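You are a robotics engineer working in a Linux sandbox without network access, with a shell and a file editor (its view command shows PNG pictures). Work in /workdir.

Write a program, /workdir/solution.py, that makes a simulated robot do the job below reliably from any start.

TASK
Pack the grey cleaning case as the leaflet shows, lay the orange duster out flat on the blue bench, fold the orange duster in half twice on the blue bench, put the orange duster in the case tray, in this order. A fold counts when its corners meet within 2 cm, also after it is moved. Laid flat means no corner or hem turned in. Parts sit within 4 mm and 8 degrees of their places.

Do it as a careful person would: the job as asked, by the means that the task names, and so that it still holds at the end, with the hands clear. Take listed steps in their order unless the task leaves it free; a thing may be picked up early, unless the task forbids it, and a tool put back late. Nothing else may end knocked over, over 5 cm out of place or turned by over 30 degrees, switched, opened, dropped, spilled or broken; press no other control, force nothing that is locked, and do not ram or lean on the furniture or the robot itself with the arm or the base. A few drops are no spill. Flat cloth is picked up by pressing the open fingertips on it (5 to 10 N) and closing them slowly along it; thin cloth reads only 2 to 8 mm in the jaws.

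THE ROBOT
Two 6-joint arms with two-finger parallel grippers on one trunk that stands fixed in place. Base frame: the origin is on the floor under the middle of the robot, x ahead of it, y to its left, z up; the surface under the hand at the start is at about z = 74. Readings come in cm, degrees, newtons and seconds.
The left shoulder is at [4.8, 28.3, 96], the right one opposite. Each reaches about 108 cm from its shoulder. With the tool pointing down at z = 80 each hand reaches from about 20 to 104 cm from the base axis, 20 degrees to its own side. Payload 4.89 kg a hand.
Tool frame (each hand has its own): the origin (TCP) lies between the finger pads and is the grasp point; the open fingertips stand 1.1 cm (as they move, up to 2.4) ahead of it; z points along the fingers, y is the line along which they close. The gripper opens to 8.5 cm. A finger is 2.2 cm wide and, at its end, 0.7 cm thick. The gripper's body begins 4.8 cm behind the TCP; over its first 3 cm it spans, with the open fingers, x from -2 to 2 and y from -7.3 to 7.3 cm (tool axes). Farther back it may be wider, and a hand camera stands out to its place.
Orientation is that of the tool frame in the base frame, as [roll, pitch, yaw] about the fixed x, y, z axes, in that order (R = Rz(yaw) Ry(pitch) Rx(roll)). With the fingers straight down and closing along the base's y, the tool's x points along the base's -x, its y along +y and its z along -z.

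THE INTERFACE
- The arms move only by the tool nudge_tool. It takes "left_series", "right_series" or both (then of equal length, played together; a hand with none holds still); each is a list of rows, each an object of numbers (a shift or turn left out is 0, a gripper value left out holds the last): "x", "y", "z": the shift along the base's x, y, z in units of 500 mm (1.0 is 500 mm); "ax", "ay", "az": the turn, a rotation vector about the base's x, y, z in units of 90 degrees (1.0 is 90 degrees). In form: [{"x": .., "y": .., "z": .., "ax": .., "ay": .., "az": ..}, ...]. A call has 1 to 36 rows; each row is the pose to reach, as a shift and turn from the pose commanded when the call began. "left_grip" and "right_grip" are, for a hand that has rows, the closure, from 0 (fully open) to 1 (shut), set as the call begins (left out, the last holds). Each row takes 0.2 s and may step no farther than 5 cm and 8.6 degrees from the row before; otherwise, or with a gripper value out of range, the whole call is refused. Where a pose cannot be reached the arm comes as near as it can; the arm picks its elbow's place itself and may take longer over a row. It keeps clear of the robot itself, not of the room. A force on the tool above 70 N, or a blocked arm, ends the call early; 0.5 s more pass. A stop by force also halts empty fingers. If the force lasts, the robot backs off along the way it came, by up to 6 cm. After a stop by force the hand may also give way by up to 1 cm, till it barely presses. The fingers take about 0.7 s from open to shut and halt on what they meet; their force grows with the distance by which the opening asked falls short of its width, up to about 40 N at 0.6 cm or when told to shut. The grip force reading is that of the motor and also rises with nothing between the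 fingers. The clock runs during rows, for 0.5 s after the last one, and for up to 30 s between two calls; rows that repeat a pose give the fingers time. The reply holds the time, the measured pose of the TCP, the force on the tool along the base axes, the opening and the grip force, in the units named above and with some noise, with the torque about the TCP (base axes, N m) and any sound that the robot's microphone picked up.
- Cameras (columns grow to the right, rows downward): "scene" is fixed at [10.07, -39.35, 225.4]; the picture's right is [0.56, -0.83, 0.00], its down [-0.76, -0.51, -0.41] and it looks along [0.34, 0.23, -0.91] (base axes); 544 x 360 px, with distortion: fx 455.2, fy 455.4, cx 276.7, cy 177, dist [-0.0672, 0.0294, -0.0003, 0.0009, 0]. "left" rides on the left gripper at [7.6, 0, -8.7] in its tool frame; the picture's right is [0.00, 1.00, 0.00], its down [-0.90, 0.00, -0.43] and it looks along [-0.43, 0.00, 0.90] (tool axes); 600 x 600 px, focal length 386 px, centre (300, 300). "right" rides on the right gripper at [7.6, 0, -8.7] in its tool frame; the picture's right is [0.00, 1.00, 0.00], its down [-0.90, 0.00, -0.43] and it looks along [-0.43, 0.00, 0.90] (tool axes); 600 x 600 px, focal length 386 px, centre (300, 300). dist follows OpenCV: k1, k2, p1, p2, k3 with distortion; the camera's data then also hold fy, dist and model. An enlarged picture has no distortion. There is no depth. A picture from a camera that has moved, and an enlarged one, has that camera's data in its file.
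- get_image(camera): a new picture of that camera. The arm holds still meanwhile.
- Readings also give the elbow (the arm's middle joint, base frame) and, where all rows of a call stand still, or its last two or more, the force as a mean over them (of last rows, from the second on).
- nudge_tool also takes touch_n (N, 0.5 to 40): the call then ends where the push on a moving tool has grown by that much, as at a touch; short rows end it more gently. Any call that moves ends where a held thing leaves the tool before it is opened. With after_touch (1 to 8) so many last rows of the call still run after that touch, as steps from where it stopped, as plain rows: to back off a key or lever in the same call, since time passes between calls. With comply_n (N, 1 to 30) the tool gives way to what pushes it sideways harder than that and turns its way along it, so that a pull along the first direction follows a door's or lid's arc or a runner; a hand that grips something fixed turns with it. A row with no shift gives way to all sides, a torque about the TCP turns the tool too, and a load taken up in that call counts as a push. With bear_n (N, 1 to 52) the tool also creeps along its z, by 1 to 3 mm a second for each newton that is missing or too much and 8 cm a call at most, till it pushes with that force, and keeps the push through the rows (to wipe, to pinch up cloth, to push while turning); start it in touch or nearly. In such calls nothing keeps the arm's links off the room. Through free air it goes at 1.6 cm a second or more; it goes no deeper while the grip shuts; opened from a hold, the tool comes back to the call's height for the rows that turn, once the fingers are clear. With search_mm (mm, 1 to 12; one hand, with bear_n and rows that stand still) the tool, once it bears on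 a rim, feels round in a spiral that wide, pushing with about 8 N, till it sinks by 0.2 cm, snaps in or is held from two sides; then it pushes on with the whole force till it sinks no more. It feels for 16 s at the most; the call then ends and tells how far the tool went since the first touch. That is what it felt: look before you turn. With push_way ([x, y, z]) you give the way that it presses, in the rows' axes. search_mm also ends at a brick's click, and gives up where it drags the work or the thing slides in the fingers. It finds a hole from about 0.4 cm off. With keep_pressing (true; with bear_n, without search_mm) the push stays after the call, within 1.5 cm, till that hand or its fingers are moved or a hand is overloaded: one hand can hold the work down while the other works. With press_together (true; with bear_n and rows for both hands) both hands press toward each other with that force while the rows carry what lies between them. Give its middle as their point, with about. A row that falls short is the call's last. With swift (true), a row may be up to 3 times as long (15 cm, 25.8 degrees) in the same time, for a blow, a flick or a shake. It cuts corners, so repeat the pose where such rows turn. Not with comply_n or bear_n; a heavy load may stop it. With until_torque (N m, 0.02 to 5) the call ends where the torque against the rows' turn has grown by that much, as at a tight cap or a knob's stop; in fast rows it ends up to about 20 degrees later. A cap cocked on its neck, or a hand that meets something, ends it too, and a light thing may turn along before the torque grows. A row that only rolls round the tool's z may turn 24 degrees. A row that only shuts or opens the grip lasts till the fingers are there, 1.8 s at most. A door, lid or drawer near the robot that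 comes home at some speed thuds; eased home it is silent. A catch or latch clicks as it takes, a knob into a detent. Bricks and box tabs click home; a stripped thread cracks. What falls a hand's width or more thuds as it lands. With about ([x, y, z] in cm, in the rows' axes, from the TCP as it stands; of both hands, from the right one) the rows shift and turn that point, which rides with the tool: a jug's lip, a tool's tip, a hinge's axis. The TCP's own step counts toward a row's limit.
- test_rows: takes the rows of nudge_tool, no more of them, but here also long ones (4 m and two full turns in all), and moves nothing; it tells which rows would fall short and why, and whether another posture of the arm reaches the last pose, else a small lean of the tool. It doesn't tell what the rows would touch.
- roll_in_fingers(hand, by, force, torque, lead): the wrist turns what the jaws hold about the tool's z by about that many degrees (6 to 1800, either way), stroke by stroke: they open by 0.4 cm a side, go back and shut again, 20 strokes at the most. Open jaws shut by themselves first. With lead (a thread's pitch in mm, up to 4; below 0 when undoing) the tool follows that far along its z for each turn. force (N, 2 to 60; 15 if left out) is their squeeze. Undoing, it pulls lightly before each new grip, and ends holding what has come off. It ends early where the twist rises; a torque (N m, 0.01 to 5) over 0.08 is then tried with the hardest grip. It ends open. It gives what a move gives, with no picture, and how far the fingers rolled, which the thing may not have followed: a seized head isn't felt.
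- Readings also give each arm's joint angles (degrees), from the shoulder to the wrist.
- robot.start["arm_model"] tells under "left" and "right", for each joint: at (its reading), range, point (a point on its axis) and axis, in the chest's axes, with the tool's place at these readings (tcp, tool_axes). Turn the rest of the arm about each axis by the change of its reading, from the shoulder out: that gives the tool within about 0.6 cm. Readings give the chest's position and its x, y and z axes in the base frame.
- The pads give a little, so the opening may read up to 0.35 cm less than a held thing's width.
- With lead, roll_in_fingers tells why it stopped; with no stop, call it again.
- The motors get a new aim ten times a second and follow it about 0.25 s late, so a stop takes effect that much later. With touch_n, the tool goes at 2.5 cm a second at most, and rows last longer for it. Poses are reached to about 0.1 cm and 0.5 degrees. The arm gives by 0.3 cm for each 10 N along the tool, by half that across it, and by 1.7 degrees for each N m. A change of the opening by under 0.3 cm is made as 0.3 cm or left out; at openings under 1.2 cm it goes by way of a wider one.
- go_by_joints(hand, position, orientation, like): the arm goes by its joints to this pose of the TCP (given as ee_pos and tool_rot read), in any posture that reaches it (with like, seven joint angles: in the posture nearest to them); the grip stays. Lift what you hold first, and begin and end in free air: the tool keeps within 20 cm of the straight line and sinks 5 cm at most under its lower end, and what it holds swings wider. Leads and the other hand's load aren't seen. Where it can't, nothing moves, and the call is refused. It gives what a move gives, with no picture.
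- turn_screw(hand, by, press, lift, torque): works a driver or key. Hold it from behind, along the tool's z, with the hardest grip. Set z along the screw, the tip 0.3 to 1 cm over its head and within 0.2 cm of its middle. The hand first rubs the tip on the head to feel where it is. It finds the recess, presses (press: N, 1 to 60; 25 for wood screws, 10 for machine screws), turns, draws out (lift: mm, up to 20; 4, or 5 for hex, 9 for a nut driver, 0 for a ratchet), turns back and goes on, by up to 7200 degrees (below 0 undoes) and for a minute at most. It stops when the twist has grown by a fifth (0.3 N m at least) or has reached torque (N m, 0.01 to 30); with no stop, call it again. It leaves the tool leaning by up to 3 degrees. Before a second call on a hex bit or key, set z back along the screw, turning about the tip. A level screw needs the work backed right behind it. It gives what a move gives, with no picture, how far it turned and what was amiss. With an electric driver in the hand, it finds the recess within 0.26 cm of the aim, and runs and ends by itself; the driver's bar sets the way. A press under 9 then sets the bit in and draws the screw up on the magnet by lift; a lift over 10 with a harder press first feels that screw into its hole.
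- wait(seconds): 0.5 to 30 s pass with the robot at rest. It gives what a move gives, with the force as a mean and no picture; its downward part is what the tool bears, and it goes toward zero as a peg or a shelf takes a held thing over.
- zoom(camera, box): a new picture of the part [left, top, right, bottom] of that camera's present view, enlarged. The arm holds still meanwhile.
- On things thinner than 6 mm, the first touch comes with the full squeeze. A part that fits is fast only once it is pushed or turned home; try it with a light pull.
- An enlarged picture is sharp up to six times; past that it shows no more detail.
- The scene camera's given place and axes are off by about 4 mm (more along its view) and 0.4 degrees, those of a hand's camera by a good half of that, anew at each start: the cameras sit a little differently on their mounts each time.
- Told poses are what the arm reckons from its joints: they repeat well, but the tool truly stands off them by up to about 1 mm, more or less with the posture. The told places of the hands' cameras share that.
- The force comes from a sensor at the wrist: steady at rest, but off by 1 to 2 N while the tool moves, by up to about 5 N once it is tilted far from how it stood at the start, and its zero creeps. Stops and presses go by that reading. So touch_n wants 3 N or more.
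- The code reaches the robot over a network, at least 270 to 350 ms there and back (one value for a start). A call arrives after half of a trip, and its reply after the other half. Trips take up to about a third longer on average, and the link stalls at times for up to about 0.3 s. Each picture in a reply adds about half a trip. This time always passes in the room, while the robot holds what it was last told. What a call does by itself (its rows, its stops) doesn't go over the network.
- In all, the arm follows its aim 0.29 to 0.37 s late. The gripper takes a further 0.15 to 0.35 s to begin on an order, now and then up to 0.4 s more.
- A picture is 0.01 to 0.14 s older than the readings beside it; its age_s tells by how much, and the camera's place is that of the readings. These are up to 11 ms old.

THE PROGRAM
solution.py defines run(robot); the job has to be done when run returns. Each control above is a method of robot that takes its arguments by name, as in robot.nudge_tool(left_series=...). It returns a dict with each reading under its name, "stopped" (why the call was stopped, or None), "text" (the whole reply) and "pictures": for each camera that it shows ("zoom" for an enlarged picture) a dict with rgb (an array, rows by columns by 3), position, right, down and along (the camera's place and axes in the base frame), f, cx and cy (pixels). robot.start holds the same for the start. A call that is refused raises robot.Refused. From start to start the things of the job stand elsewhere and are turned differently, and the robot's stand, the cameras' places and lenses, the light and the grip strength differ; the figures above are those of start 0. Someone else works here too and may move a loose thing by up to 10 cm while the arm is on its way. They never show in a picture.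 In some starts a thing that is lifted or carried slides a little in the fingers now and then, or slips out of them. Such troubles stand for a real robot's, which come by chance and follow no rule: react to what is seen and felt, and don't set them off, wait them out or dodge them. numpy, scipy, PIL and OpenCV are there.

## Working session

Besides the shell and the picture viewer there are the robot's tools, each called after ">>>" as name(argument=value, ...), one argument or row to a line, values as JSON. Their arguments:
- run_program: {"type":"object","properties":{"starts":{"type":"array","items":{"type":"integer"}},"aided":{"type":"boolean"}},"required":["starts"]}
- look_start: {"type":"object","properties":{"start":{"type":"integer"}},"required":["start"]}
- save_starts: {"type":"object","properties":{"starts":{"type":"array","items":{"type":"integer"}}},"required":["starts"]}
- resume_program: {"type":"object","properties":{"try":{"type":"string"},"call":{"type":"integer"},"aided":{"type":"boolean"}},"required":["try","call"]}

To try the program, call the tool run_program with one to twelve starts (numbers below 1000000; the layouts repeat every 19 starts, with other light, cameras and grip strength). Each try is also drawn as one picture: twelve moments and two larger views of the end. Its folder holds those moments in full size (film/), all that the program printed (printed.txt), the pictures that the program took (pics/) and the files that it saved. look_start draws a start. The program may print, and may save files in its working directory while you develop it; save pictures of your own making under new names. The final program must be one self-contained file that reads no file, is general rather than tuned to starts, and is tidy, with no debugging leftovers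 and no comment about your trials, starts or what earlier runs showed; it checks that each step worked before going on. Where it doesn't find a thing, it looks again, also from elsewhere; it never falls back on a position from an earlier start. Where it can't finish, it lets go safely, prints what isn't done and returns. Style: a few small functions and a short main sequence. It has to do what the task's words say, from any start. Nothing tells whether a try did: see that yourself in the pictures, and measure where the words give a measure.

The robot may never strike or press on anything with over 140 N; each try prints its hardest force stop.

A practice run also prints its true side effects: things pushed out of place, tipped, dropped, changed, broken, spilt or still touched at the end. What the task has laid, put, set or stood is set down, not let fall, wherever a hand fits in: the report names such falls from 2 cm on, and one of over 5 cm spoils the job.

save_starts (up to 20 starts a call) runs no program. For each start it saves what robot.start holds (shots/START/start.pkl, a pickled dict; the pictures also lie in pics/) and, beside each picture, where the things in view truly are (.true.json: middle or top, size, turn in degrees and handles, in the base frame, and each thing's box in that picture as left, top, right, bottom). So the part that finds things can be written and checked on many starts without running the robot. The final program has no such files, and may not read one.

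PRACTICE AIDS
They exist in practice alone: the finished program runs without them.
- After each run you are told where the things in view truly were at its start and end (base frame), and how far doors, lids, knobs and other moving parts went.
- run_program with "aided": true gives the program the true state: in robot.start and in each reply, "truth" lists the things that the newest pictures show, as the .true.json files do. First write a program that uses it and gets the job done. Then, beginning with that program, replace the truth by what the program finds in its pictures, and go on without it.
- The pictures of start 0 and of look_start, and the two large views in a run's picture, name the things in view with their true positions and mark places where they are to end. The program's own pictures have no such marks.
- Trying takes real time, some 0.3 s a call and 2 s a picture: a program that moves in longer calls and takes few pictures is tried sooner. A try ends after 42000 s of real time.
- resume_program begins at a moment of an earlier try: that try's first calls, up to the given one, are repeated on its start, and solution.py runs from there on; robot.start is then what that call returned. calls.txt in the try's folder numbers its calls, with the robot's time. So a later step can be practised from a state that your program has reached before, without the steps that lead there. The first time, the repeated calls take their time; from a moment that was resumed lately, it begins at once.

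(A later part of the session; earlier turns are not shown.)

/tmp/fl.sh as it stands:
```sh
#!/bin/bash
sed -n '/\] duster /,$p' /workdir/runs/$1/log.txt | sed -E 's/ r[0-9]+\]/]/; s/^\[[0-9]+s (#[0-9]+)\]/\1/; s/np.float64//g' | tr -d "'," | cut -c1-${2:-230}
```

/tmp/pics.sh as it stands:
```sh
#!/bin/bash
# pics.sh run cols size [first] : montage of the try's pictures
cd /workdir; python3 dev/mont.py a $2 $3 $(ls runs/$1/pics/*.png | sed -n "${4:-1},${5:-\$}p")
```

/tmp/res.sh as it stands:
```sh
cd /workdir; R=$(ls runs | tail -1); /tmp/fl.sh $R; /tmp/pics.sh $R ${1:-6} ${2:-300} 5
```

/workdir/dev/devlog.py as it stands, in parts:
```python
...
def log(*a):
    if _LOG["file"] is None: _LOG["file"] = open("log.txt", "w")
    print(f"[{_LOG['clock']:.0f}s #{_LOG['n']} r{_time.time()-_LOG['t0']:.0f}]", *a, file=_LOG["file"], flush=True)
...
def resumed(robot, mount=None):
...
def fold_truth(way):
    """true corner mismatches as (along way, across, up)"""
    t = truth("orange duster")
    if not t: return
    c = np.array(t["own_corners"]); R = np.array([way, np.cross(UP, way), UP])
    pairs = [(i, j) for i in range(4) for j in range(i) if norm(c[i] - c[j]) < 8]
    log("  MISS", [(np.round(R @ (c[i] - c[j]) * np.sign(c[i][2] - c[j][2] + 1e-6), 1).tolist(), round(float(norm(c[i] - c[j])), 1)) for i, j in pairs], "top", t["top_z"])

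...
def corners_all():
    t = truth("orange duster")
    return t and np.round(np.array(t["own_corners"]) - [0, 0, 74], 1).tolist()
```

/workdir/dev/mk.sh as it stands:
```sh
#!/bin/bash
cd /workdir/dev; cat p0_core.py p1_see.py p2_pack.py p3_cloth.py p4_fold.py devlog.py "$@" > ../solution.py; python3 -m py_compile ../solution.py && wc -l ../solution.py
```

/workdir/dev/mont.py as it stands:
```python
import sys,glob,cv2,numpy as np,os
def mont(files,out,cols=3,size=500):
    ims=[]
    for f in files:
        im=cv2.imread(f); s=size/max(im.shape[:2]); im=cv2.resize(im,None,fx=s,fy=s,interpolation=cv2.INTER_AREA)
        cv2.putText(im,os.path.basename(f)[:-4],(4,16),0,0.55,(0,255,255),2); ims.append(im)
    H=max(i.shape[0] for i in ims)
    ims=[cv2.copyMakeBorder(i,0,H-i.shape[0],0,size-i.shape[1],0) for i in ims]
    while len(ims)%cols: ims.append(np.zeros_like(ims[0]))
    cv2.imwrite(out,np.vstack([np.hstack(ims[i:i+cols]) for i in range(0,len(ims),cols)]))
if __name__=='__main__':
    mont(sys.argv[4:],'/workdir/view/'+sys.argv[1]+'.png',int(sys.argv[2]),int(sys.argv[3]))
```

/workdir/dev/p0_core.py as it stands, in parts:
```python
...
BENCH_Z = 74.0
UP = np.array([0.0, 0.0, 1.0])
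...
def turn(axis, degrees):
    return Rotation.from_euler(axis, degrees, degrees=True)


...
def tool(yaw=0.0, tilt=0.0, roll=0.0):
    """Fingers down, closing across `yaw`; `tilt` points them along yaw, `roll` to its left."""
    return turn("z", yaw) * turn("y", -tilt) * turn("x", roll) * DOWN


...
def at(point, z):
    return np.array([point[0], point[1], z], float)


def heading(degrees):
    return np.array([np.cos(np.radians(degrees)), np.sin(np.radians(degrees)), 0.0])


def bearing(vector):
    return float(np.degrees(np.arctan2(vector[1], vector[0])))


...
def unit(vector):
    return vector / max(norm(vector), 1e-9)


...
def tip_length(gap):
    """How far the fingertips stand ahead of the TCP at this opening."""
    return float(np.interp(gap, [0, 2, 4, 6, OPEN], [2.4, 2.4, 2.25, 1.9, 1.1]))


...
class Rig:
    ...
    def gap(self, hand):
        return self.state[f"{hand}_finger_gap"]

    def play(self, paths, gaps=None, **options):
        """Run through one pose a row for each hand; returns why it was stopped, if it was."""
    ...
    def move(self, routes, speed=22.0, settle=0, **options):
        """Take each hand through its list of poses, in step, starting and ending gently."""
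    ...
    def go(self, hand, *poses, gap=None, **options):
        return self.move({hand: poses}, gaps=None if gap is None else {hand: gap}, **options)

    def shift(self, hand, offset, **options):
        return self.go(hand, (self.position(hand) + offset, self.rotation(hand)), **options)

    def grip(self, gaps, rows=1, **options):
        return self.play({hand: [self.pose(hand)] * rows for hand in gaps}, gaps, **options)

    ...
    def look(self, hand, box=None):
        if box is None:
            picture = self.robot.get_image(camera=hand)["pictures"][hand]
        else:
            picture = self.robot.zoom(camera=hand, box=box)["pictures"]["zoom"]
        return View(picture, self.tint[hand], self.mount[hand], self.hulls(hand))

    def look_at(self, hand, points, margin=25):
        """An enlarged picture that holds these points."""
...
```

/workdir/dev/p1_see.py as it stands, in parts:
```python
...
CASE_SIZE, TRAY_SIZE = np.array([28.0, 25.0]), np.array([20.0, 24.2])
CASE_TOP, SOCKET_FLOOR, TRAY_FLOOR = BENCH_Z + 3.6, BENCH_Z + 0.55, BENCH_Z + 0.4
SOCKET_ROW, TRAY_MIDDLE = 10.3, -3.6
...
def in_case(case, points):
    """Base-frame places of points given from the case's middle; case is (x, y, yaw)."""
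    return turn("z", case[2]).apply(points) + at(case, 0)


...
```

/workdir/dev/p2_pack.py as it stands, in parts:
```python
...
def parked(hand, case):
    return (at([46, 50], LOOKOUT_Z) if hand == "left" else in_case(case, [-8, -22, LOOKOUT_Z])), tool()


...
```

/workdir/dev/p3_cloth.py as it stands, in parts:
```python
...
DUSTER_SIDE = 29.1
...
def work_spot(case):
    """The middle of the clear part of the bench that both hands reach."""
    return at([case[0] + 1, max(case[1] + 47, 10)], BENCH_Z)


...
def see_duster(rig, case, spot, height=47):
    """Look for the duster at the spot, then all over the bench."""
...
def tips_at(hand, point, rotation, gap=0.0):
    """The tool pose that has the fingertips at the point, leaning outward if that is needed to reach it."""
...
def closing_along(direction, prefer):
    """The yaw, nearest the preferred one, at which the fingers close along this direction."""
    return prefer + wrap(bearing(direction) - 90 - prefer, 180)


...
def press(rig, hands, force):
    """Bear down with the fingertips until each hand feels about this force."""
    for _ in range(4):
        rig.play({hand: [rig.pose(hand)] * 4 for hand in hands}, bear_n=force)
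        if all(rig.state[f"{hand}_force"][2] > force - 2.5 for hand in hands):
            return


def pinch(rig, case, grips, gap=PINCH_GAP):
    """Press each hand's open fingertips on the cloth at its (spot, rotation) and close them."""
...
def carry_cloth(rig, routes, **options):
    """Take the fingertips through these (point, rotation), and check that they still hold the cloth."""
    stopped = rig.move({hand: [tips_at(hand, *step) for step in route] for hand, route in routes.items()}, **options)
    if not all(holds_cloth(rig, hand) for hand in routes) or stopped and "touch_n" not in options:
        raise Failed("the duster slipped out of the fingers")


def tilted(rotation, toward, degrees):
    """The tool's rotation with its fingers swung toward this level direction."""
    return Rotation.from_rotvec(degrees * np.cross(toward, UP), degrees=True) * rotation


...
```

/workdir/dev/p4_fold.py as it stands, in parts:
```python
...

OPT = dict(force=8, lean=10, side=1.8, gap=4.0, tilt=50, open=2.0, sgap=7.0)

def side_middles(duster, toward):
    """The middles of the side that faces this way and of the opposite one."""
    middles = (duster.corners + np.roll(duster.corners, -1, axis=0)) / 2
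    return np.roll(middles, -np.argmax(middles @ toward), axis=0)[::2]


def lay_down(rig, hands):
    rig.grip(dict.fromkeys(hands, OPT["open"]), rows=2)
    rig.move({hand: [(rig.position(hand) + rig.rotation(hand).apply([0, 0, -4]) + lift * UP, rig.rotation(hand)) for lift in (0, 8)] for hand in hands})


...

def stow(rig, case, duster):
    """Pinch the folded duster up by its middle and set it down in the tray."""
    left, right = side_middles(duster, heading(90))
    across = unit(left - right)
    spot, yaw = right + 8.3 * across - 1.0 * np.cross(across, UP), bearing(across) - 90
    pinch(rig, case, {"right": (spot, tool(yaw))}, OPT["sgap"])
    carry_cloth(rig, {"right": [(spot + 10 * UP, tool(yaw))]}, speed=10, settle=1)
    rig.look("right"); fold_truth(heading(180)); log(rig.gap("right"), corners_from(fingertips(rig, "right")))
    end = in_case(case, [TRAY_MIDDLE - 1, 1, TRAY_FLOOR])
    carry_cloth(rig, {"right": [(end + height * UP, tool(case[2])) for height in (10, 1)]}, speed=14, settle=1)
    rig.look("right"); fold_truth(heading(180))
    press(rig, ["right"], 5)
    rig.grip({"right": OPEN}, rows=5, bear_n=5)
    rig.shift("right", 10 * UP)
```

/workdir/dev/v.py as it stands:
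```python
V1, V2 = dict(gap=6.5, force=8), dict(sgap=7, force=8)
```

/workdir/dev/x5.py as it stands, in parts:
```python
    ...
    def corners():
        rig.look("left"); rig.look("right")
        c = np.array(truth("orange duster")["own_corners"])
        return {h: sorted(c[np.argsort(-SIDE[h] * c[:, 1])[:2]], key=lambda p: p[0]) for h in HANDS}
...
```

>>> resume_program(
  try="030_start3",
  call=286,
  aided=true,
)

```text
start 3: the program ran to its end; ended at 829 s after 42 calls; force stops 0; side effects: none; picture: runs/031_start3/film.png
truly, at the start (base frame, cm): contact cleaner can middle [49.1, 33.6, 80.2], turned -89.0 degrees; swab tube middle [44.9, 0.9, 78.4], turned 133.0 degrees; polish jar middle [57.0, 7.4, 76.7], turned 74.0 degrees; dusting brush middle [56.8, 24.8, 74.8], turned -117.0 degrees; spirit bottle middle [50.3, 40.6, 78.1], turned 8.0 degrees; dial oil vial middle [51.6, 16.1, 77.9], turned -91.0 degrees; orange duster middle [69.6, 23.5, 76.1], its own corners [[65.3, 21.3, 74.1], [71.4, 15.5, 74.1], [63.8, 23.5, 74.7], [72.0, 34.8, 74.1]], 23% lying open; blue bench top [74.8, -3.5, 74.0], turned -90.0 degrees; case tray top [54.7, -34.0, 74.4], turned -90.0 degrees; grey cleaning case middle [58.3, -34.0, 75.8], turned -90.0 degrees; leaflet middle [87.1, -39.0, 87.3], turned -87.0 degrees
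truly, at the end (base frame, cm): contact cleaner can middle [68.6, -24.0, 80.8], turned 57.0 degrees; swab tube middle [68.5, -28.4, 79.0], turned 123.0 degrees; polish jar middle [68.6, -32.8, 77.4], turned 76.0 degrees; dusting brush middle [68.6, -36.9, 80.7], turned -90.0 degrees; spirit bottle middle [68.6, -40.4, 78.7], turned 8.0 degrees; dial oil vial middle [68.6, -44.1, 78.5], turned 79.0 degrees; orange duster middle [54.3, -32.5, 75.4], its own corners [[46.9, -27.4, 75.7], [47.3, -27.6, 74.7], [47.1, -26.2, 74.8], [49.8, -29.0, 74.5]], 23% lying open; blue bench top [74.8, -3.5, 74.0], turned -90.0 degrees; case tray top [54.7, -33.6, 74.4], turned -90.0 degrees; grey cleaning case middle [58.3, -33.6, 75.8], turned -90.0 degrees; leaflet middle [87.1, -39.0, 87.3], turned -87.0 degrees
```

```bash
cd /workdir; /tmp/fl.sh $(ls runs | tail -1); wc -l runs/030_start3/calls.txt; sed -n '282,290p' runs/030_start3/calls.txt | cut -c1-120
```

```text
#5 duster 428 sides [28.8 14.3 29.4 14.3] [32.5 32.4] (open 0.53 z [0.2 0.1 0.1 0.9] 1.0)
#5 [[44.4 -1.1 0.2] [44.0 -0.8 0.1] [44.4 28.3 0.1] [44.7 27.8 0.9]]
#11 pinched {left: ([46.4 13.5] 0.39 26.7 True) right: ([57.1 13.2] 0.69 15.2 True)}
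#12 [[44.4 1.7 0.2] [44.0 2.0 0.1] [44.2 25.4 0.1] [44.4 24.5 0.8]]
#15   MISS [([-1.5 1.4 0.9] 2.2) ([-1.2 -1.2 0.1] 1.7) ([-0.3 2.6 0.8] 2.7) ([-2.0 -0.5 0.8] 2.2) ([0.5 1.9 0.1] 2.0) ([-0.8 0.7 0.7] 1.3)] top 91.8
#19   MISS [([0.7 -1.1 1.3] 1.8) ([-0.0 0.5 1.2] 1.3) ([0.7 -1.6 0.1] 1.7) ([0.6 0.5 1.6] 1.8) ([-0.1 1.6 0.3] 1.6) ([0.6 0.0 0.4] 0.7)] top 77.5
#25 duster 214 sides [14.8 14.6 13.4 14.7] [21.  19.7] (open 0.25 z [1.7 0.4 0.5 0.1] 2.7)
#25   MISS [([0.7 -1.1 1.3] 1.8) ([-0.0 0.6 1.2] 1.3) ([0.7 -1.7 0.1] 1.8) ([0.6 0.6 1.6] 1.8) ([-0.1 1.7 0.3] 1.7) ([0.6 0.0 0.4] 0.7)] top 76.7
#30 pinched {right: ([52.0 14.8] 0.57 31.3 True)}
#32   MISS [([0.1 -1.6 0.6] 1.7) ([-0.4 -1.1 2.2] 2.5) ([-0.5 0.5 1.6] 1.7) ([0.9 -1.8 3.8] 4.3) ([0.8 -0.2 3.2] 3.3) ([1.3 -0.7 1.6] 2.2)] top 86.6
#32 0.57 [[-6.4 3.0 -0.9] [-6.3 1.4 -1.5] [-6.8 1.9 -3.1] [-5.5 1.2 -4.7]]
#34   MISS [([0.3 -1.0 0.8] 1.3) ([-0.2 0.4 1.1] 1.2) ([-0.5 1.4 0.3] 1.5) ([2.4 -1.9 1.1] 3.3) ([2.1 -0.9 0.3] 2.3) ([-2.6 2.3 0.0] 3.5)] top 78.8
#42 duster 212 sides [14.3 14.7 13.  13.7] [20.  19.4] (open 0.23 z [1.7 0.7 0.8 0.5] 3.7)
#42   MISS [([0.4 -0.2 1.0] 1.1) ([0.2 1.2 0.9] 1.5) ([0.2 -1.4 0.1] 1.4) ([2.9 -1.6 1.2] 3.5) ([2.5 -1.4 0.2] 2.9) ([2.7 -2.8 0.3] 3.9)] top 77.7
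320 runs/030_start3/calls.txt
282 718.2 s get_image
283 720.4 s nudge_tool
284 722.2 s nudge_tool
285 724.4 s nudge_tool
286 725.9 s nudge_tool
287 730.5 s nudge_tool
288 730.9 s get_image
289 738.9 s nudge_tool
290 740.7 s nudge_tool
```

```bash
cd /workdir/dev; python3 - <<'EOF'
s=open('p4_fold.py').read()
s=s[:s.index("def stow")]+'''def stow(rig, case, duster):
    """Pinch the folded duster up and draw it over the tray's left wall into the tray."""
    far, near = side_middles(duster, heading(0))
    yaw, half = bearing(far - near), DUSTER_SIDE / 4
    offset = np.array([half - OPT["u"], OPT["v"] - half, 0])
    spot = far + turn("z", yaw).apply(offset - [half, 0, 0])
    start, change = turn("z", yaw) * tool(OPT["yaw"]), turn("z", OPT["change"] + case[2] - yaw)
    pinch(rig, case, {"right": (spot, start)}, OPT["sgap"])
    rig.look("right"); log(corners_all())
    offset = change.apply(spot - duster.centre) * [1, 1, 0]
    way, hang = unit(offset), OPT["hang"]
    end = in_case(case, [TRAY_MIDDLE, -1, TRAY_FLOOR]) + offset
    before = end - way * (3 + (case[1] + 12.5 - end[1]) / -way[1])
    route = [(at((spot + duster.centre) / 2, CASE_TOP + hang), start), (at(before, CASE_TOP + hang), change * start)]
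    carry_cloth(rig, {"right": route}, speed=14, settle=1)
    rig.look("right"); fold_truth(heading(180)); log(rig.gap("right"))
    lean = tilted(change * start, -way, OPT["stilt"])
    carry_cloth(rig, {"right": [(at(before, CASE_TOP + 3), change * start), (at(end - 4 * way, CASE_TOP + 1), lean), (end + 1.5 * UP, lean)]}, speed=10, settle=1)
    rig.look("right"); fold_truth(heading(180))
    OPT["open"] = 3.5
    lay_down(rig, ["right"])
'''
s=s.replace("OPT = dict(","OPT = dict(u=4.2, v=7.3, yaw=90, change=-90, hang=10, stilt=20, ")
open('p4_fold.py','w').write(s)
EOF
cat > x7.py <<'EOF'

def run(robot):
    rig = resumed(robot, [0.08, -0.011, -0.168, 0.229, 0.14, 0.066]); case = np.array([58.33, -33.54, 0])
    duster = see_duster(rig, case, work_spot(case) - [8, 0, 0], 28); log(corners_all())
    OPT.update(V2)
    stow(rig, case, duster)
    duster = see_duster(rig, case, in_case(case, [TRAY_MIDDLE, 0, TRAY_FLOOR]), 28); fold_truth(heading(180))
EOF
sed -n '304,312p' ../runs/031_start3/calls.txt
echo 'V2 = dict(sgap=6.5, u=4.2, v=8.3)' > v.py; ./mk.sh x7.py v.py
```

```text
304 774.5 s get_image
305 775.1 s get_image
306 777.5 s nudge_tool
307 779.3 s nudge_tool
308 781.5 s nudge_tool
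309 783.0 s nudge_tool
310 787.4 s nudge_tool
311 787.7 s get_image
312 791.0 s nudge_tool
1439 ../solution.py
```

>>> resume_program(
  try="031_start3",
  call=308,
  aided=true,
)

```text
start 3: the program ran to its end; ended at 820 s after 18 calls; force stops 0; side effects: none; picture: runs/032_start3/film.png
truly, at the start (base frame, cm): contact cleaner can middle [49.1, 33.6, 80.2], turned -89.0 degrees; swab tube middle [44.9, 0.9, 78.4], turned 133.0 degrees; polish jar middle [57.0, 7.4, 76.7], turned 74.0 degrees; dusting brush middle [56.8, 24.8, 74.8], turned -117.0 degrees; spirit bottle middle [50.3, 40.6, 78.1], turned 8.0 degrees; dial oil vial middle [51.6, 16.1, 77.9], turned -91.0 degrees; orange duster middle [69.6, 23.5, 76.1], its own corners [[65.3, 21.3, 74.1], [71.4, 15.5, 74.1], [63.8, 23.5, 74.7], [72.0, 34.8, 74.1]], 23% lying open; blue bench top [74.8, -3.5, 74.0], turned -90.0 degrees; case tray top [54.7, -34.0, 74.4], turned -90.0 degrees; grey cleaning case middle [58.3, -34.0, 75.8], turned -90.0 degrees; leaflet middle [87.1, -39.0, 87.3], turned -87.0 degrees
truly, at the end (base frame, cm): contact cleaner can middle [68.6, -24.0, 80.8], turned 57.0 degrees; swab tube middle [68.5, -28.4, 79.0], turned 123.0 degrees; polish jar middle [68.6, -32.8, 77.4], turned 76.0 degrees; dusting brush middle [68.6, -36.9, 80.7], turned -90.0 degrees; spirit bottle middle [68.6, -40.4, 78.7], turned 8.0 degrees; dial oil vial middle [68.6, -44.1, 78.5], turned 79.0 degrees; orange duster middle [54.3, -34.3, 75.3], its own corners [[61.4, -29.0, 74.9], [59.7, -27.6, 74.8], [60.1, -26.1, 74.7], [57.8, -24.9, 75.0]], 25% lying open; blue bench top [74.8, -3.5, 74.0], turned -90.0 degrees; case tray top [54.7, -33.6, 74.4],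 turned -90.0 degrees; grey cleaning case middle [58.3, -33.6, 75.8], turned -90.0 degrees; leaflet middle [87.1, -39.0, 87.3], turned -87.0 degrees
```

```bash
cd /workdir/dev; echo 'V2 = dict(sgap=6.5, u=10.4, v=12.2, yaw=-90, change=180, hang=16)' > v.py; ./mk.sh x7.py v.py
```

```text
1439 ../solution.py
```

>>> resume_program(
  try="031_start3",
  call=308,
  aided=true,
)

```text
start 3: the program ran to its end; ended at 826 s after 18 calls; force stops 0; side effects: none; picture: runs/033_start3/film.png
truly, at the start (base frame, cm): contact cleaner can middle [49.1, 33.6, 80.2], turned -89.0 degrees; swab tube middle [44.9, 0.9, 78.4], turned 133.0 degrees; polish jar middle [57.0, 7.4, 76.7], turned 74.0 degrees; dusting brush middle [56.8, 24.8, 74.8], turned -117.0 degrees; spirit bottle middle [50.3, 40.6, 78.1], turned 8.0 degrees; dial oil vial middle [51.6, 16.1, 77.9], turned -91.0 degrees; orange duster middle [69.6, 23.5, 76.1], its own corners [[65.3, 21.3, 74.1], [71.4, 15.5, 74.1], [63.8, 23.5, 74.7], [72.0, 34.8, 74.1]], 23% lying open; blue bench top [74.8, -3.5, 74.0], turned -90.0 degrees; case tray top [54.7, -34.0, 74.4], turned -90.0 degrees; grey cleaning case middle [58.3, -34.0, 75.8], turned -90.0 degrees; leaflet middle [87.1, -39.0, 87.3], turned -87.0 degrees
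truly, at the end (base frame, cm): contact cleaner can middle [68.6, -24.0, 80.8], turned 57.0 degrees; swab tube middle [68.5, -28.4, 79.0], turned 123.0 degrees; polish jar middle [68.6, -32.8, 77.4], turned 76.0 degrees; dusting brush middle [68.6, -36.9, 80.7], turned -90.0 degrees; spirit bottle middle [68.6, -40.4, 78.7], turned 8.0 degrees; dial oil vial middle [68.6, -44.1, 78.5], turned 79.0 degrees; orange duster middle [56.8, -35.3, 75.4], its own corners [[61.0, -41.4, 74.5], [60.5, -39.3, 74.5], [55.8, -41.7, 74.5], [54.8, -41.5, 74.6]], 21% lying open; blue bench top [74.8, -3.5, 74.0], turned -90.0 degrees; case tray top [54.7, -33.6, 74.4], turned -90.0 degrees; grey cleaning case middle [58.3, -33.6, 75.8], turned -90.0 degrees; leaflet middle [87.1, -39.0, 87.3], turned -87.0 degrees
```

```bash
cd /workdir; for R in $(ls runs | tail -2); do /tmp/fl.sh $R; done; python3 dev/mont.py a 5 300 $(for R in $(ls runs | tail -2); do ls runs/$R/pics/*.png | tail -5; done)
```

```text
#5 duster 214 sides [14.8 13.2 14.7 14.9] [19.6 21. ] (open 0.25 z [1.7 0.4 0.5 0.1] 2.7)
#5 [[45.7 20.8 1.7] [46.4 19.7 0.4] [45.7 21.4 0.5] [46.3 21.4 0.1]]
#8 pinched {right: ([55.8 14.8] 0.96 28.8 False)}
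#9 [[48.9 20.8 1.1] [48.3 19.7 0.4] [47.6 21.4 0.4] [48.2 21.3 0.1]]
#11   MISS [([-1.2 -1.0 1.6] 2.2) ([0.5 -0.8 3.0] 3.1) ([1.7 0.2 1.4] 2.2) ([-1.8 -1.3 4.5] 5.0) ([-0.6 -0.3 2.9] 3.0) ([-2.3 -0.5 1.5] 2.8)] top 90.7
#11 0.45
#13   MISS [([1.8 -1.5 0.0] 2.3) ([-1.4 3.1 0.1] 3.4) ([0.4 1.6 0.1] 1.7) ([3.7 -4.3 0.2] 5.7) ([1.9 -2.8 0.2] 3.4) ([2.3 -1.2 0.3] 2.6)] top 79.4
#18 duster 226 sides [15.  14.5 14.1 14.1] [19.6 21.2] (open 0.25 z [0.9 0.8 0.7 1.0] 4.4)
#18   MISS [([-1.7 1.4 0.1] 2.2) ([-1.3 2.9 0.2] 3.2) ([0.4 1.5 0.1] 1.6) ([3.6 -4.1 0.1] 5.5) ([1.9 -2.7 0.2] 3.3) ([2.3 -1.2 0.3] 2.6)] top 78.4
#5 duster 214 sides [14.7 13.4 14.6 15. ] [19.7 21. ] (open 0.25 z [1.7 0.4 0.5 0.1] 2.7)
#5 [[45.7 20.8 1.7] [46.4 19.7 0.4] [45.7 21.4 0.5] [46.3 21.4 0.1]]
#8 pinched {right: ([49.7 18.7] 1.32 29.9 False)}
#9 [[48.0 21.3 0.6] [48.1 19.9 0.2] [47.1 21.6 0.4] [47.4 21.5 0.1]]
#11   MISS [([-0.9 1.2 2.5] 2.9) ([-0.4 -0.9 3.0] 3.2) ([0.5 -2.1 0.5] 2.2) ([-1.2 -0.7 3.2] 3.5) ([-0.3 -1.9 0.7] 2.0) ([-0.8 0.2 0.2] 0.8)] top 95.9
#11 0.63
#13   MISS [([-0.2 2.1 0.4] 2.1) ([-3.5 -0.1 0.4] 3.5) ([3.3 2.2 0.0] 4.0) ([-4.6 -0.0 0.2] 4.6) ([4.4 2.1 0.2] 4.9) ([1.1 -0.1 0.2] 1.1)] top 79.0
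#18 duster 190 sides [15.  10.2 13.9 13.3] [18.1 19. ] (open 0.21 z [0.5 0.5 0.5 0.6] 4.3)
#18   MISS [([0.5 -2.1 0.0] 2.2) ([5.2 0.3 0.0] 5.2) ([4.7 2.4 0.0] 5.3) ([6.2 0.1 0.1] 6.2) ([5.7 2.2 0.1] 6.1) ([1.0 -0.2 0.1] 1.0)] top 78.3
```

View /workdir/view/a.png

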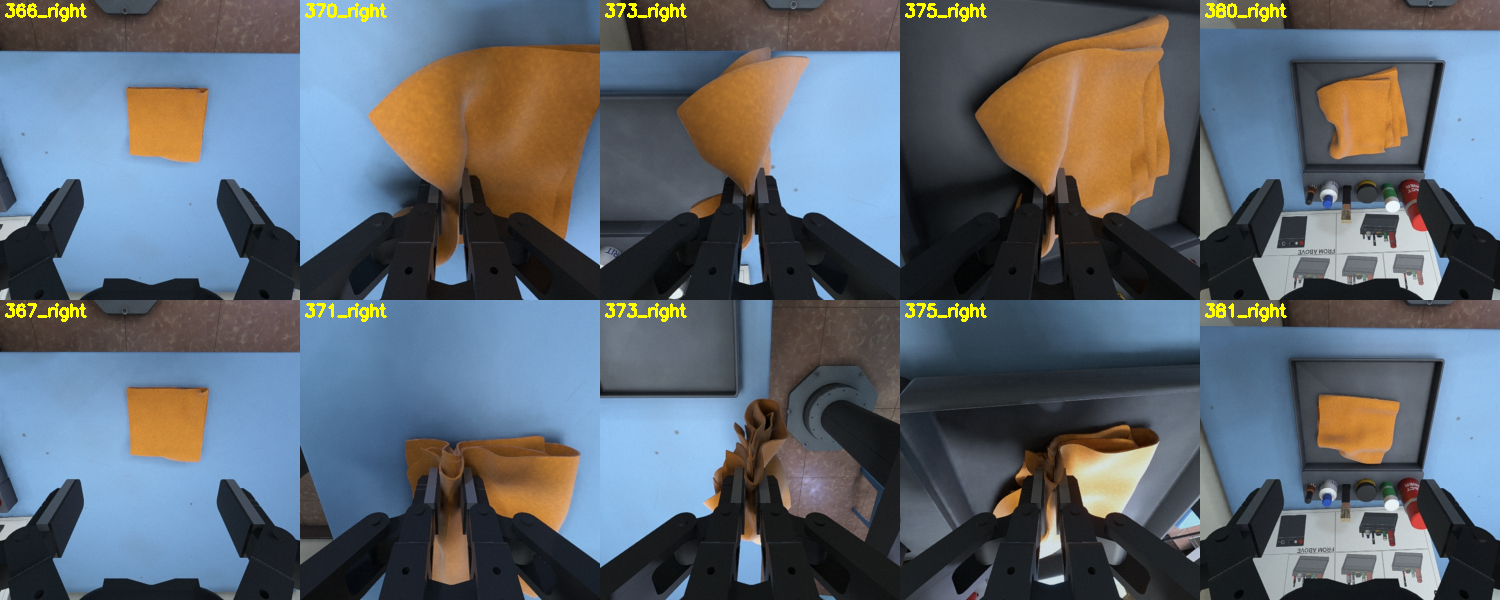

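```bash
cd /workdir/dev; python3 - <<'EOF'
s=open('p4_fold.py').read()
s=s[:s.index("def stow")]+'''def sweep_up(rig, case, pin, outward, gap):
    """Hold the cloth down with one fingertip while the other one sweeps its edge up against it."""
    def pose(gap):
        rotation = tilted(tool(bearing(outward) + 90), -outward, min(np.degrees(np.arctan2(0.45, gap)), OPT["most"]))
        half = rotation.apply([0, gap / 2, 0])
        return pin + half * np.sign(half @ outward) - rotation.apply([0, 0, tip_length(gap)]), rotation

    position, rotation = pose(gap)
    rig.move({"right": [(position + height * UP, rotation) for height in (12, 1.5)], "left": [parked("left", case)] * 2}, gaps={"right": gap}, settle=1)
    press(rig, ["right"], OPT["force"])
    for gap in np.linspace(gap, 0, 9)[1:]:
        position, rotation = pose(gap)
        rig.play({"right": [(at(position, rig.position("right")[2]), rotation)] * 2}, {"right": gap}, bear_n=OPT["force"])
        if 2 < gap < 3.6: rig.look("right")
    log("swept", rig.gap("right"), rig.state["right_gripper_force"])
    if rig.state["right_gripper_force"] < 20:
        rig.grip({"right": rig.gap("right") + 0.35})
        rig.grip({"right": 0})


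def stow(rig, case, duster):
    """Take the folded duster by its last crease and draw it over the tray's left wall into the tray."""
    far, near = side_middles(duster, heading(0))
    outward = unit(far - near)
    spot = far - OPT["u"] * outward + OPT["v"] * np.cross(UP, outward)
    sweep_up(rig, case, spot + 0.3 * UP, outward, OPT["sgap"])
    start = rig.rotation("right")
    rig.look("right"); log(rig.gap("right"), corners_all())
    way, hang = heading(case[2] - 90), DUSTER_SIDE / 2 - OPT["u"]
    end = in_case(case, [TRAY_MIDDLE + OPT["v"], 6 - hang, TRAY_FLOOR])
    before = in_case(case, [TRAY_MIDDLE + OPT["v"], 15.5, CASE_TOP + 3])
    route = [(spot + hang * UP - 0.4 * hang * outward, start), (before + hang * UP, tool(case[2]))]
    carry_cloth(rig, {"right": route}, speed=14, settle=1)
    rig.look("right"); fold_truth(heading(180)); log(rig.gap("right"))
    lean = tilted(tool(case[2]), -way, OPT["stilt"])
    carry_cloth(rig, {"right": [(before, tool(case[2])), (at(end - 4 * way, CASE_TOP + 1), lean), (end + 1.5 * UP, lean)]}, speed=10, settle=1)
    rig.look("right"); fold_truth(heading(180))
    OPT["open"] = 3.5
    lay_down(rig, ["right"])
'''
s=s.replace("OPT = dict(","OPT = dict(most=15, ")
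open('p4_fold.py','w').write(s)
EOF
echo 'V2 = dict(sgap=7, u=6.0, v=1, force=6, stilt=35)' > v.py; ./mk.sh x7.py v.py
```

```text
1457 ../solution.py
```

>>> resume_program(
  try="031_start3",
  call=308,
  aided=true,
)

```text
start 3: the program ran to its end; ended at 841 s after 30 calls; force stops 0; side effects: none; picture: runs/034_start3/film.png
truly, at the start (base frame, cm): contact cleaner can middle [49.1, 33.6, 80.2], turned -89.0 degrees; swab tube middle [44.9, 0.9, 78.4], turned 133.0 degrees; polish jar middle [57.0, 7.4, 76.7], turned 74.0 degrees; dusting brush middle [56.8, 24.8, 74.8], turned -117.0 degrees; spirit bottle middle [50.3, 40.6, 78.1], turned 8.0 degrees; dial oil vial middle [51.6, 16.1, 77.9], turned -91.0 degrees; orange duster middle [69.6, 23.5, 76.1], its own corners [[65.3, 21.3, 74.1], [71.4, 15.5, 74.1], [63.8, 23.5, 74.7], [72.0, 34.8, 74.1]], 23% lying open; blue bench top [74.8, -3.5, 74.0], turned -90.0 degrees; case tray top [54.7, -34.0, 74.4], turned -90.0 degrees; grey cleaning case middle [58.3, -34.0, 75.8], turned -90.0 degrees; leaflet middle [87.1, -39.0, 87.3], turned -87.0 degrees
truly, at the end (base frame, cm): contact cleaner can middle [68.6, -24.0, 80.8], turned 57.0 degrees; swab tube middle [68.5, -28.4, 79.0], turned 123.0 degrees; polish jar middle [68.6, -32.8, 77.4], turned 76.0 degrees; dusting brush middle [68.6, -36.9, 80.7], turned -90.0 degrees; spirit bottle middle [68.6, -40.4, 78.7], turned 8.0 degrees; dial oil vial middle [68.6, -44.1, 78.5], turned 79.0 degrees; orange duster middle [55.2, -32.9, 75.1], its own corners [[62.9, -27.5, 74.9], [62.7, -27.4, 74.7], [62.7, -26.7, 74.5], [61.7, -25.3, 75.1]], 25% lying open; blue bench top [74.8, -3.5, 74.0], turned -90.0 degrees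; case tray top [54.7, -33.6, 74.4], turned -90.0 degrees; grey cleaning case middle [58.3, -33.6, 75.8], turned -90.0 degrees; leaflet middle [87.1, -39.0, 87.3], turned -87.0 degrees
```

```bash
/tmp/res.sh 4 330
```

```text
#5 duster 214 sides [14.7 13.2 14.7 15.1] [19.7 21. ] (open 0.25 z [1.7 0.4 0.5 0.1] 2.7)
#5 [[45.7 20.8 1.7] [46.4 19.7 0.4] [45.7 21.4 0.5] [46.3 21.4 0.1]]
#12 STOP stopped in row 2 (right hand): the held thing left the tool
#18 swept 0.84 6.0
#21 0.69 [[45.0 21.2 1.5] [45.2 20.1 0.4] [44.6 21.8 0.5] [45.0 21.9 0.1]]
#23   MISS [([1.7 1.4 0.0] 2.2) ([-0.5 -0.9 1.2] 1.6) ([1.2 0.5 1.2] 1.8) ([-0.1 -1.8 1.9] 2.6) ([1.6 -0.4 1.9] 2.5) ([0.4 -0.9 0.7] 1.2)] top 92.2
#23 0.39
#25   MISS [([-0.2 0.1 0.2] 0.3) ([-0.2 0.8 0.4] 0.9) ([-0.0 0.7 0.2] 0.7) ([1.2 -2.3 0.2] 2.6) ([1.0 -2.2 0.4] 2.4) ([1.0 -1.5 0.6] 1.9)] top 78.6
#27 STOP stopped in row 3 (right hand): the arm was blocked
#28 STOP stopped in row 3 (right hand): the arm was blocked (forearm on something outside)
#30 duster 229 sides [13.3 15.  15.1 13.6] [20.4 19.8] (open 0.25 z [0.9 0.7 0.5 1.1] 3.4)
#30   MISS [([-0.2 0.1 0.2] 0.3) ([-0.2 0.8 0.4] 0.9) ([-0.0 0.7 0.2] 0.7) ([1.2 -2.2 0.2] 2.5) ([1.0 -2.1 0.4] 2.4) ([1.0 -1.4 0.6] 1.8)] top 77.4
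```

View /workdir/view/a.png

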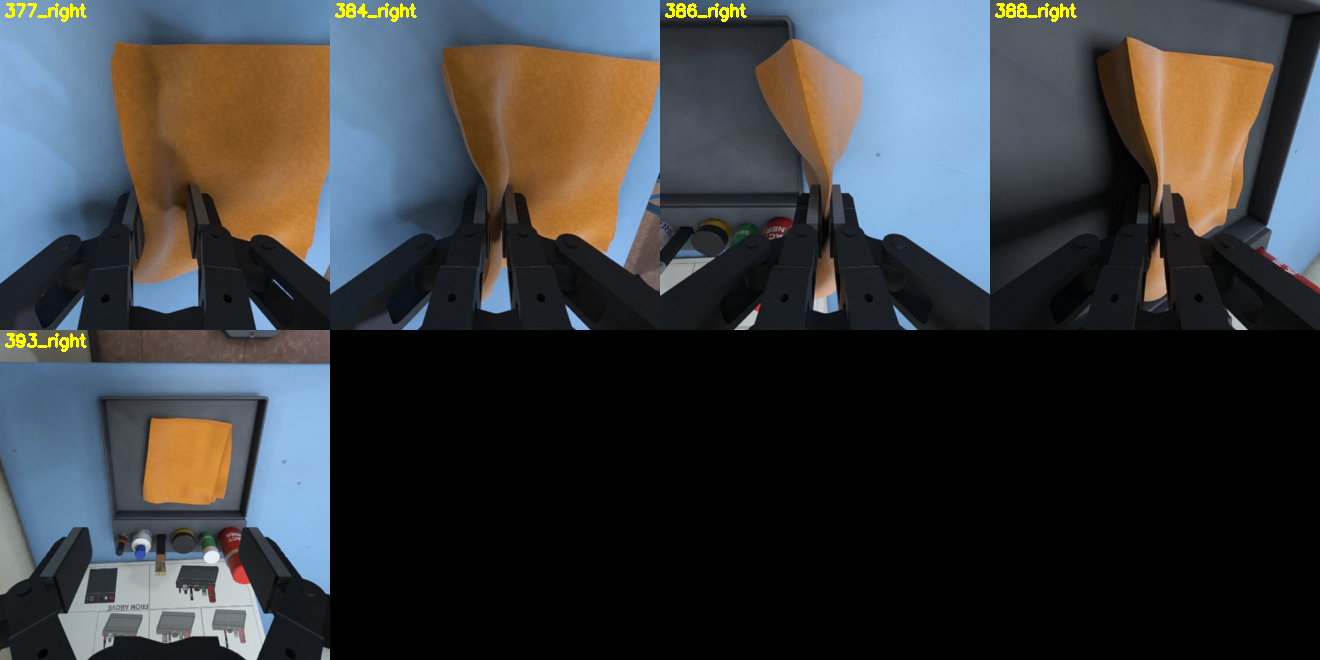

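```bash
cd /workdir/dev; cp p4_fold.py old_sweep.txt; python3 - <<'EOF'
s=open('p4_fold.py').read()
s=s[:s.index("def sweep_up")]+'''def scoop(rig, case, crease, outward):
    """Slide the lower finger under the crease and close the fingers on it."""
    gap, rotation = 3.5, tilted(tool(bearing(outward) + 90), -outward, OPT["scoop"])
    half = rotation.apply([0, gap / 2, 0])
    blade = -half * np.sign(half[2]) + rotation.apply([0, 0, tip_length(gap)])
    route = [(at(crease + 2.5 * outward, BENCH_Z + height) - blade, rotation) for height in (12, 1.3)]
    pin = tilted(tool(bearing(outward)), outward, 20)
    left = [tips_at("left", crease - OPT["pin"] * outward + height * UP, pin) for height in (14, 1.5)] if OPT["pin"] else [parked("left", case)] * 2
    rig.move({"right": route, "left": left}, gaps={"right": gap, "left": 0}, settle=1)
    if OPT["pin"]:
        rig.shift("left", -2 * UP, touch_n=3)
    rig.shift("right", -1.5 * UP, touch_n=3, speed=3)
    log("touch", rig.position("right") + blade, rig.state["right_force"])
    level = rig.position("right")[2] + OPT["clear"]
    for ahead, lift in OPT["path"]:
        rig.go("right", (at(crease - ahead * outward - blade, level + lift), rotation), speed=5, settle=1)
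        rig.look_at("right", crease + [[-4, 0, 0], [3, 0, 3], [0, -6, 0]]); log(ahead, lift, rig.state["right_force"], corners_all())
    rig.grip({"right": 0}, rows=2)
    if rig.state["right_gripper_force"] < 20:
        rig.grip({"right": rig.gap("right") + 0.35})
        rig.grip({"right": 0})
    if OPT["pin"]:
        rig.go("left", (rig.position("left") + 12 * UP, pin), parked("left", case))


def stow(rig, case, duster):
    """Take the folded duster by its last crease and draw it over the tray's near wall into the tray."""
    far, near = side_middles(duster, heading(0))
    outward = unit(far - near)
    line = far + OPT["v"] * np.cross(UP, outward)
    offsets = duster.outline - line
    crease = line + outward * np.max(offsets[abs(offsets @ np.cross(UP, outward)) < 1.1] @ outward)
    scoop(rig, case, crease, outward)
    start = rig.rotation("right")
    rig.look("right"); log(rig.gap("right"), corners_all())
    wall, hang, upright = TRAY_MIDDLE - TRAY_SIZE[0] / 2, DUSTER_SIDE / 2 - 2, tool(90 + case[2])
    before = in_case(case, [wall - 3, OPT["v"], CASE_TOP + 3])
    route = [(at(crease - 0.5 * hang * outward, CASE_TOP + hang + 2), tool(bearing(outward) + 90)), (before + hang * UP, upright)]
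    carry_cloth(rig, {"right": route}, speed=14, settle=1)
    rig.look("right"); fold_truth(heading(180)); log(rig.gap("right"))
    end = in_case(case, [wall + hang + 2.5, OPT["v"], TRAY_FLOOR + 1.2])
    carry_cloth(rig, {"right": [(before, upright), (end + [-3, 0, 3], upright), (end, upright)]}, speed=10, settle=1)
    rig.look("right"); fold_truth(heading(180))
    OPT["open"] = 3.5
    lay_down(rig, ["right"])
'''
open('p4_fold.py','w').write(s)
EOF
echo 'V2 = dict(scoop=55, v=0.5, pin=0, clear=0.15, path=[(-0.5,0),(1.0,0),(1.5,1.5),(3.0,1.2)])' > v.py; ./mk.sh x7.py v.py
```

```text
1463 ../solution.py
```

>>> resume_program(
  try="031_start3",
  call=308,
  aided=true,
)

```text
start 3: the program crashed; ended at 812 s after 18 calls; force stops 0; side effects: none; picture: runs/035_start3/film.png
truly, at the start (base frame, cm): contact cleaner can middle [49.1, 33.6, 80.2], turned -89.0 degrees; swab tube middle [44.9, 0.9, 78.4], turned 133.0 degrees; polish jar middle [57.0, 7.4, 76.7], turned 74.0 degrees; dusting brush middle [56.8, 24.8, 74.8], turned -117.0 degrees; spirit bottle middle [50.3, 40.6, 78.1], turned 8.0 degrees; dial oil vial middle [51.6, 16.1, 77.9], turned -91.0 degrees; orange duster middle [69.6, 23.5, 76.1], its own corners [[65.3, 21.3, 74.1], [71.4, 15.5, 74.1], [63.8, 23.5, 74.7], [72.0, 34.8, 74.1]], 23% lying open; blue bench top [74.8, -3.5, 74.0], turned -90.0 degrees; case tray top [54.7, -34.0, 74.4], turned -90.0 degrees; grey cleaning case middle [58.3, -34.0, 75.8], turned -90.0 degrees; leaflet middle [87.1, -39.0, 87.3], turned -87.0 degrees
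truly, at the end (base frame, cm): contact cleaner can middle [68.6, -24.0, 80.8], turned 57.0 degrees; swab tube middle [68.5, -28.4, 79.0], turned 123.0 degrees; polish jar middle [68.6, -32.8, 77.4], turned 76.0 degrees; dusting brush middle [68.6, -36.9, 80.7], turned -90.0 degrees; spirit bottle middle [68.6, -40.4, 78.7], turned 8.0 degrees; dial oil vial middle [68.6, -44.1, 78.5], turned 79.0 degrees; orange duster middle [52.5, 14.2, 74.6], its own corners [[45.7, 20.8, 75.7], [46.4, 19.7, 74.4], [45.7, 21.4, 74.5], [46.3, 21.4, 74.1]], 25% lying open; blue bench top [74.8, -3.5, 74.0], turned -90.0 degrees; case tray top [54.7, -33.6, 74.4], turned -90.0 degrees; grey cleaning case middle [58.3, -33.6, 75.8], turned -90.0 degrees
Traceback (most recent call last):
  File "solution.py", line 1461, in run
    stow(rig, case, duster)
    ~~~~^^^^^^^^^^^^^^^^^^^
  File "solution.py", line 1380, in stow
    carry_cloth(rig, {"right": route}, speed=14, settle=1)
    ~~~~~~~~~~~^^^^^^^^^^^^^^^^^^^^^^^^^^^^^^^^^^^^^^^^^^^
  File "solution.py", line 1162, in carry_cloth
    raise Failed("the duster slipped out of the fingers")
<run_path>.Failed: the duster slipped out of the fingers
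```

```bash
/tmp/res.sh 4 330
```

```text
#5 duster 214 sides [14.7 13.3 14.5 15. ] [19.7 21. ] (open 0.25 z [1.7 0.4 0.5 0.1] 2.7)
#5 [[45.7 20.8 1.7] [46.4 19.7 0.4] [45.7 21.4 0.5] [46.3 21.4 0.1]]
#7 touch [60.48994848 13.65017074 86.66442782] [0.3 0.2 -1.2]
#9 -0.5 0 [0.6 0.2 -1.4] [[45.7 20.8 1.7] [46.4 19.7 0.4] [45.7 21.4 0.5] [46.3 21.4 0.1]]
#11 1.0 0 [0.3 0.8 -1.6] [[45.7 20.8 1.7] [46.4 19.7 0.4] [45.7 21.4 0.5] [46.3 21.4 0.1]]
#13 1.5 1.5 [0.7 0.3 -1.3] [[45.7 20.8 1.7] [46.4 19.7 0.4] [45.7 21.4 0.5] [46.3 21.4 0.1]]
#15 3.0 1.2 [0.8 0.4 -1.2] [[45.7 20.8 1.7] [46.4 19.7 0.4] [45.7 21.4 0.5] [46.3 21.4 0.1]]
#17 0.0 [[45.7 20.8 1.7] [46.4 19.7 0.4] [45.7 21.4 0.5] [46.3 21.4 0.1]]
```

View /workdir/view/a.png

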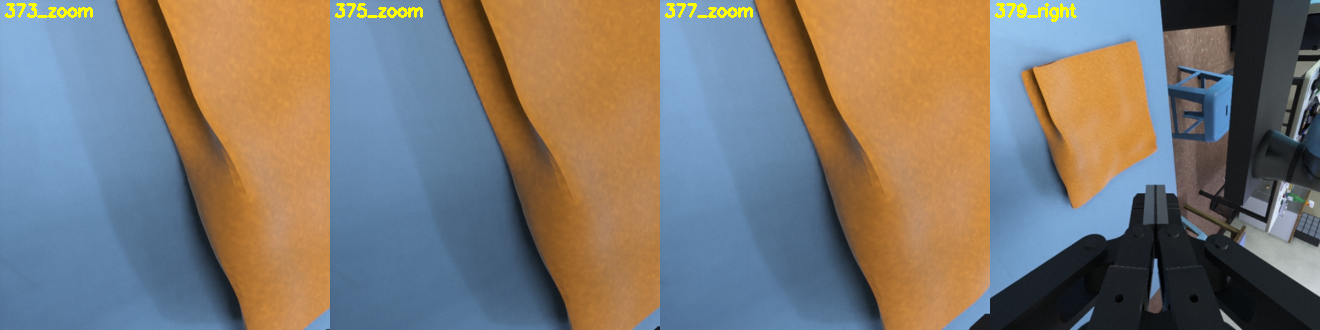

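```bash
cd /workdir/dev; cp p4_fold.py old_scoop.txt; python3 - <<'EOF'
s=open('old_sweep.txt').read()
s=s.replace("rotation = tilted(tool(bearing(outward) + 90)","rotation = tilted(tool(closing_along(outward, 30))")
s=s[:s.index("def stow")]+'''def stow(rig, case, duster):
    """Take the folded duster by its closed corner and draw it into the tray."""
    corner = duster.corners[np.argmax(duster.corners @ heading(-45))]
    far, near = side_middles(duster, heading(0))
    outward = heading(bearing(far - near) - 45)
    spot = corner - OPT["u"] * outward
    sweep_up(rig, case, spot + 0.3 * UP, outward, OPT["sgap"])
    start = rig.rotation("right")
    rig.look("right"); log(rig.gap("right"), corners_all())
    way, hang = heading(case[2] - 45), DUSTER_SIDE / 2 ** 0.5 - OPT["u"]
    upright = tool(case[2] + 45)
    end = in_case(case, [TRAY_MIDDLE, 0, TRAY_FLOOR]) + (hang - 9) * way
    before = at(end - (hang + 6) * way, CASE_TOP + 3)
    route = [(spot + hang * UP - 0.5 * hang * outward, start), (before + hang * UP, upright)]
    carry_cloth(rig, {"right": route}, speed=14, settle=1)
    rig.look("right"); fold_truth(heading(180)); log(rig.gap("right"))
    carry_cloth(rig, {"right": [(before, upright), (at(end - 4 * way, CASE_TOP + 1), upright), (end + 1.2 * UP, upright)]}, speed=10, settle=1)
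    rig.look("right"); fold_truth(heading(180))
    OPT["open"] = 3.5
    lay_down(rig, ["right"])
'''
open('p4_fold.py','w').write(s)
EOF
echo 'V2 = dict(sgap=6.5, u=5.5, force=6)' > v.py; ./mk.sh x7.py v.py
```

```text
1458 ../solution.py
```

>>> resume_program(
  try="031_start3",
  call=308,
  aided=true,
)

```text
start 3: the program ran to its end; ended at 833 s after 28 calls; force stops 0; side effects: none; picture: runs/036_start3/film.png
truly, at the start (base frame, cm): contact cleaner can middle [49.1, 33.6, 80.2], turned -89.0 degrees; swab tube middle [44.9, 0.9, 78.4], turned 133.0 degrees; polish jar middle [57.0, 7.4, 76.7], turned 74.0 degrees; dusting brush middle [56.8, 24.8, 74.8], turned -117.0 degrees; spirit bottle middle [50.3, 40.6, 78.1], turned 8.0 degrees; dial oil vial middle [51.6, 16.1, 77.9], turned -91.0 degrees; orange duster middle [69.6, 23.5, 76.1], its own corners [[65.3, 21.3, 74.1], [71.4, 15.5, 74.1], [63.8, 23.5, 74.7], [72.0, 34.8, 74.1]], 23% lying open; blue bench top [74.8, -3.5, 74.0], turned -90.0 degrees; case tray top [54.7, -34.0, 74.4], turned -90.0 degrees; grey cleaning case middle [58.3, -34.0, 75.8], turned -90.0 degrees; leaflet middle [87.1, -39.0, 87.3], turned -87.0 degrees
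truly, at the end (base frame, cm): contact cleaner can middle [68.6, -24.0, 80.8], turned 57.0 degrees; swab tube middle [68.5, -28.4, 79.0], turned 123.0 degrees; polish jar middle [68.6, -32.8, 77.4], turned 76.0 degrees; dusting brush middle [68.6, -36.9, 80.7], turned -90.0 degrees; spirit bottle middle [68.6, -40.4, 78.7], turned 8.0 degrees; dial oil vial middle [68.6, -44.1, 78.5], turned 79.0 degrees; orange duster middle [56.3, -32.6, 75.4], its own corners [[49.6, -27.8, 75.8], [51.4, -26.6, 74.7], [50.6, -24.9, 74.8], [54.3, -27.7, 74.5]], 25% lying open; blue bench top [74.8, -3.5, 74.0], turned -90.0 degrees; case tray top [54.7, -33.6, 74.4], turned -90.0 degrees; grey cleaning case middle [58.3, -33.6, 75.8], turned -90.0 degrees; leaflet middle [87.1, -39.0, 87.3], turned -87.0 degrees
```

```bash
/tmp/res.sh 5 320
```

```text
#5 duster 214 sides [14.7 13.3 14.5 15. ] [19.7 21. ] (open 0.25 z [1.7 0.4 0.5 0.1] 2.7)
#5 [[45.7 20.8 1.7] [46.4 19.7 0.4] [45.7 21.4 0.5] [46.3 21.4 0.1]]
#18 swept 0.36 28.5
#19 0.36 [[45.4 20.9 1.8] [45.7 20.5 0.4] [45.0 22.1 0.5] [45.7 22.2 0.1]]
#21   MISS [([-1.5 0.2 0.1] 1.5) ([1.5 -0.3 2.2] 2.7) ([0.0 -0.1 2.3] 2.3) ([2.4 0.2 2.3] 3.3) ([0.9 0.4 2.4] 2.6) ([0.9 0.5 0.1] 1.0)] top 98.0
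#21 0.36
#23   MISS [([1.7 1.2 1.2] 2.4) ([0.9 2.9 1.1] 3.2) ([0.8 -1.7 0.1] 1.9) ([4.6 0.0 1.4] 4.8) ([2.9 -1.2 0.2] 3.1) ([3.7 -2.9 0.3] 4.7)] top 78.2
#28 duster 229 sides [15.1 13.6 15.1 14.7] [20.  21.4] (open 0.25 z [1.8 0.7 0.8 0.5] 4.0)
#28   MISS [([1.8 1.2 1.1] 2.4) ([1.0 2.9 1.0] 3.2) ([0.8 -1.7 0.1] 1.9) ([4.7 0.1 1.3] 4.9) ([2.9 -1.1 0.2] 3.1) ([3.7 -2.8 0.3] 4.6)] top 78.0
```

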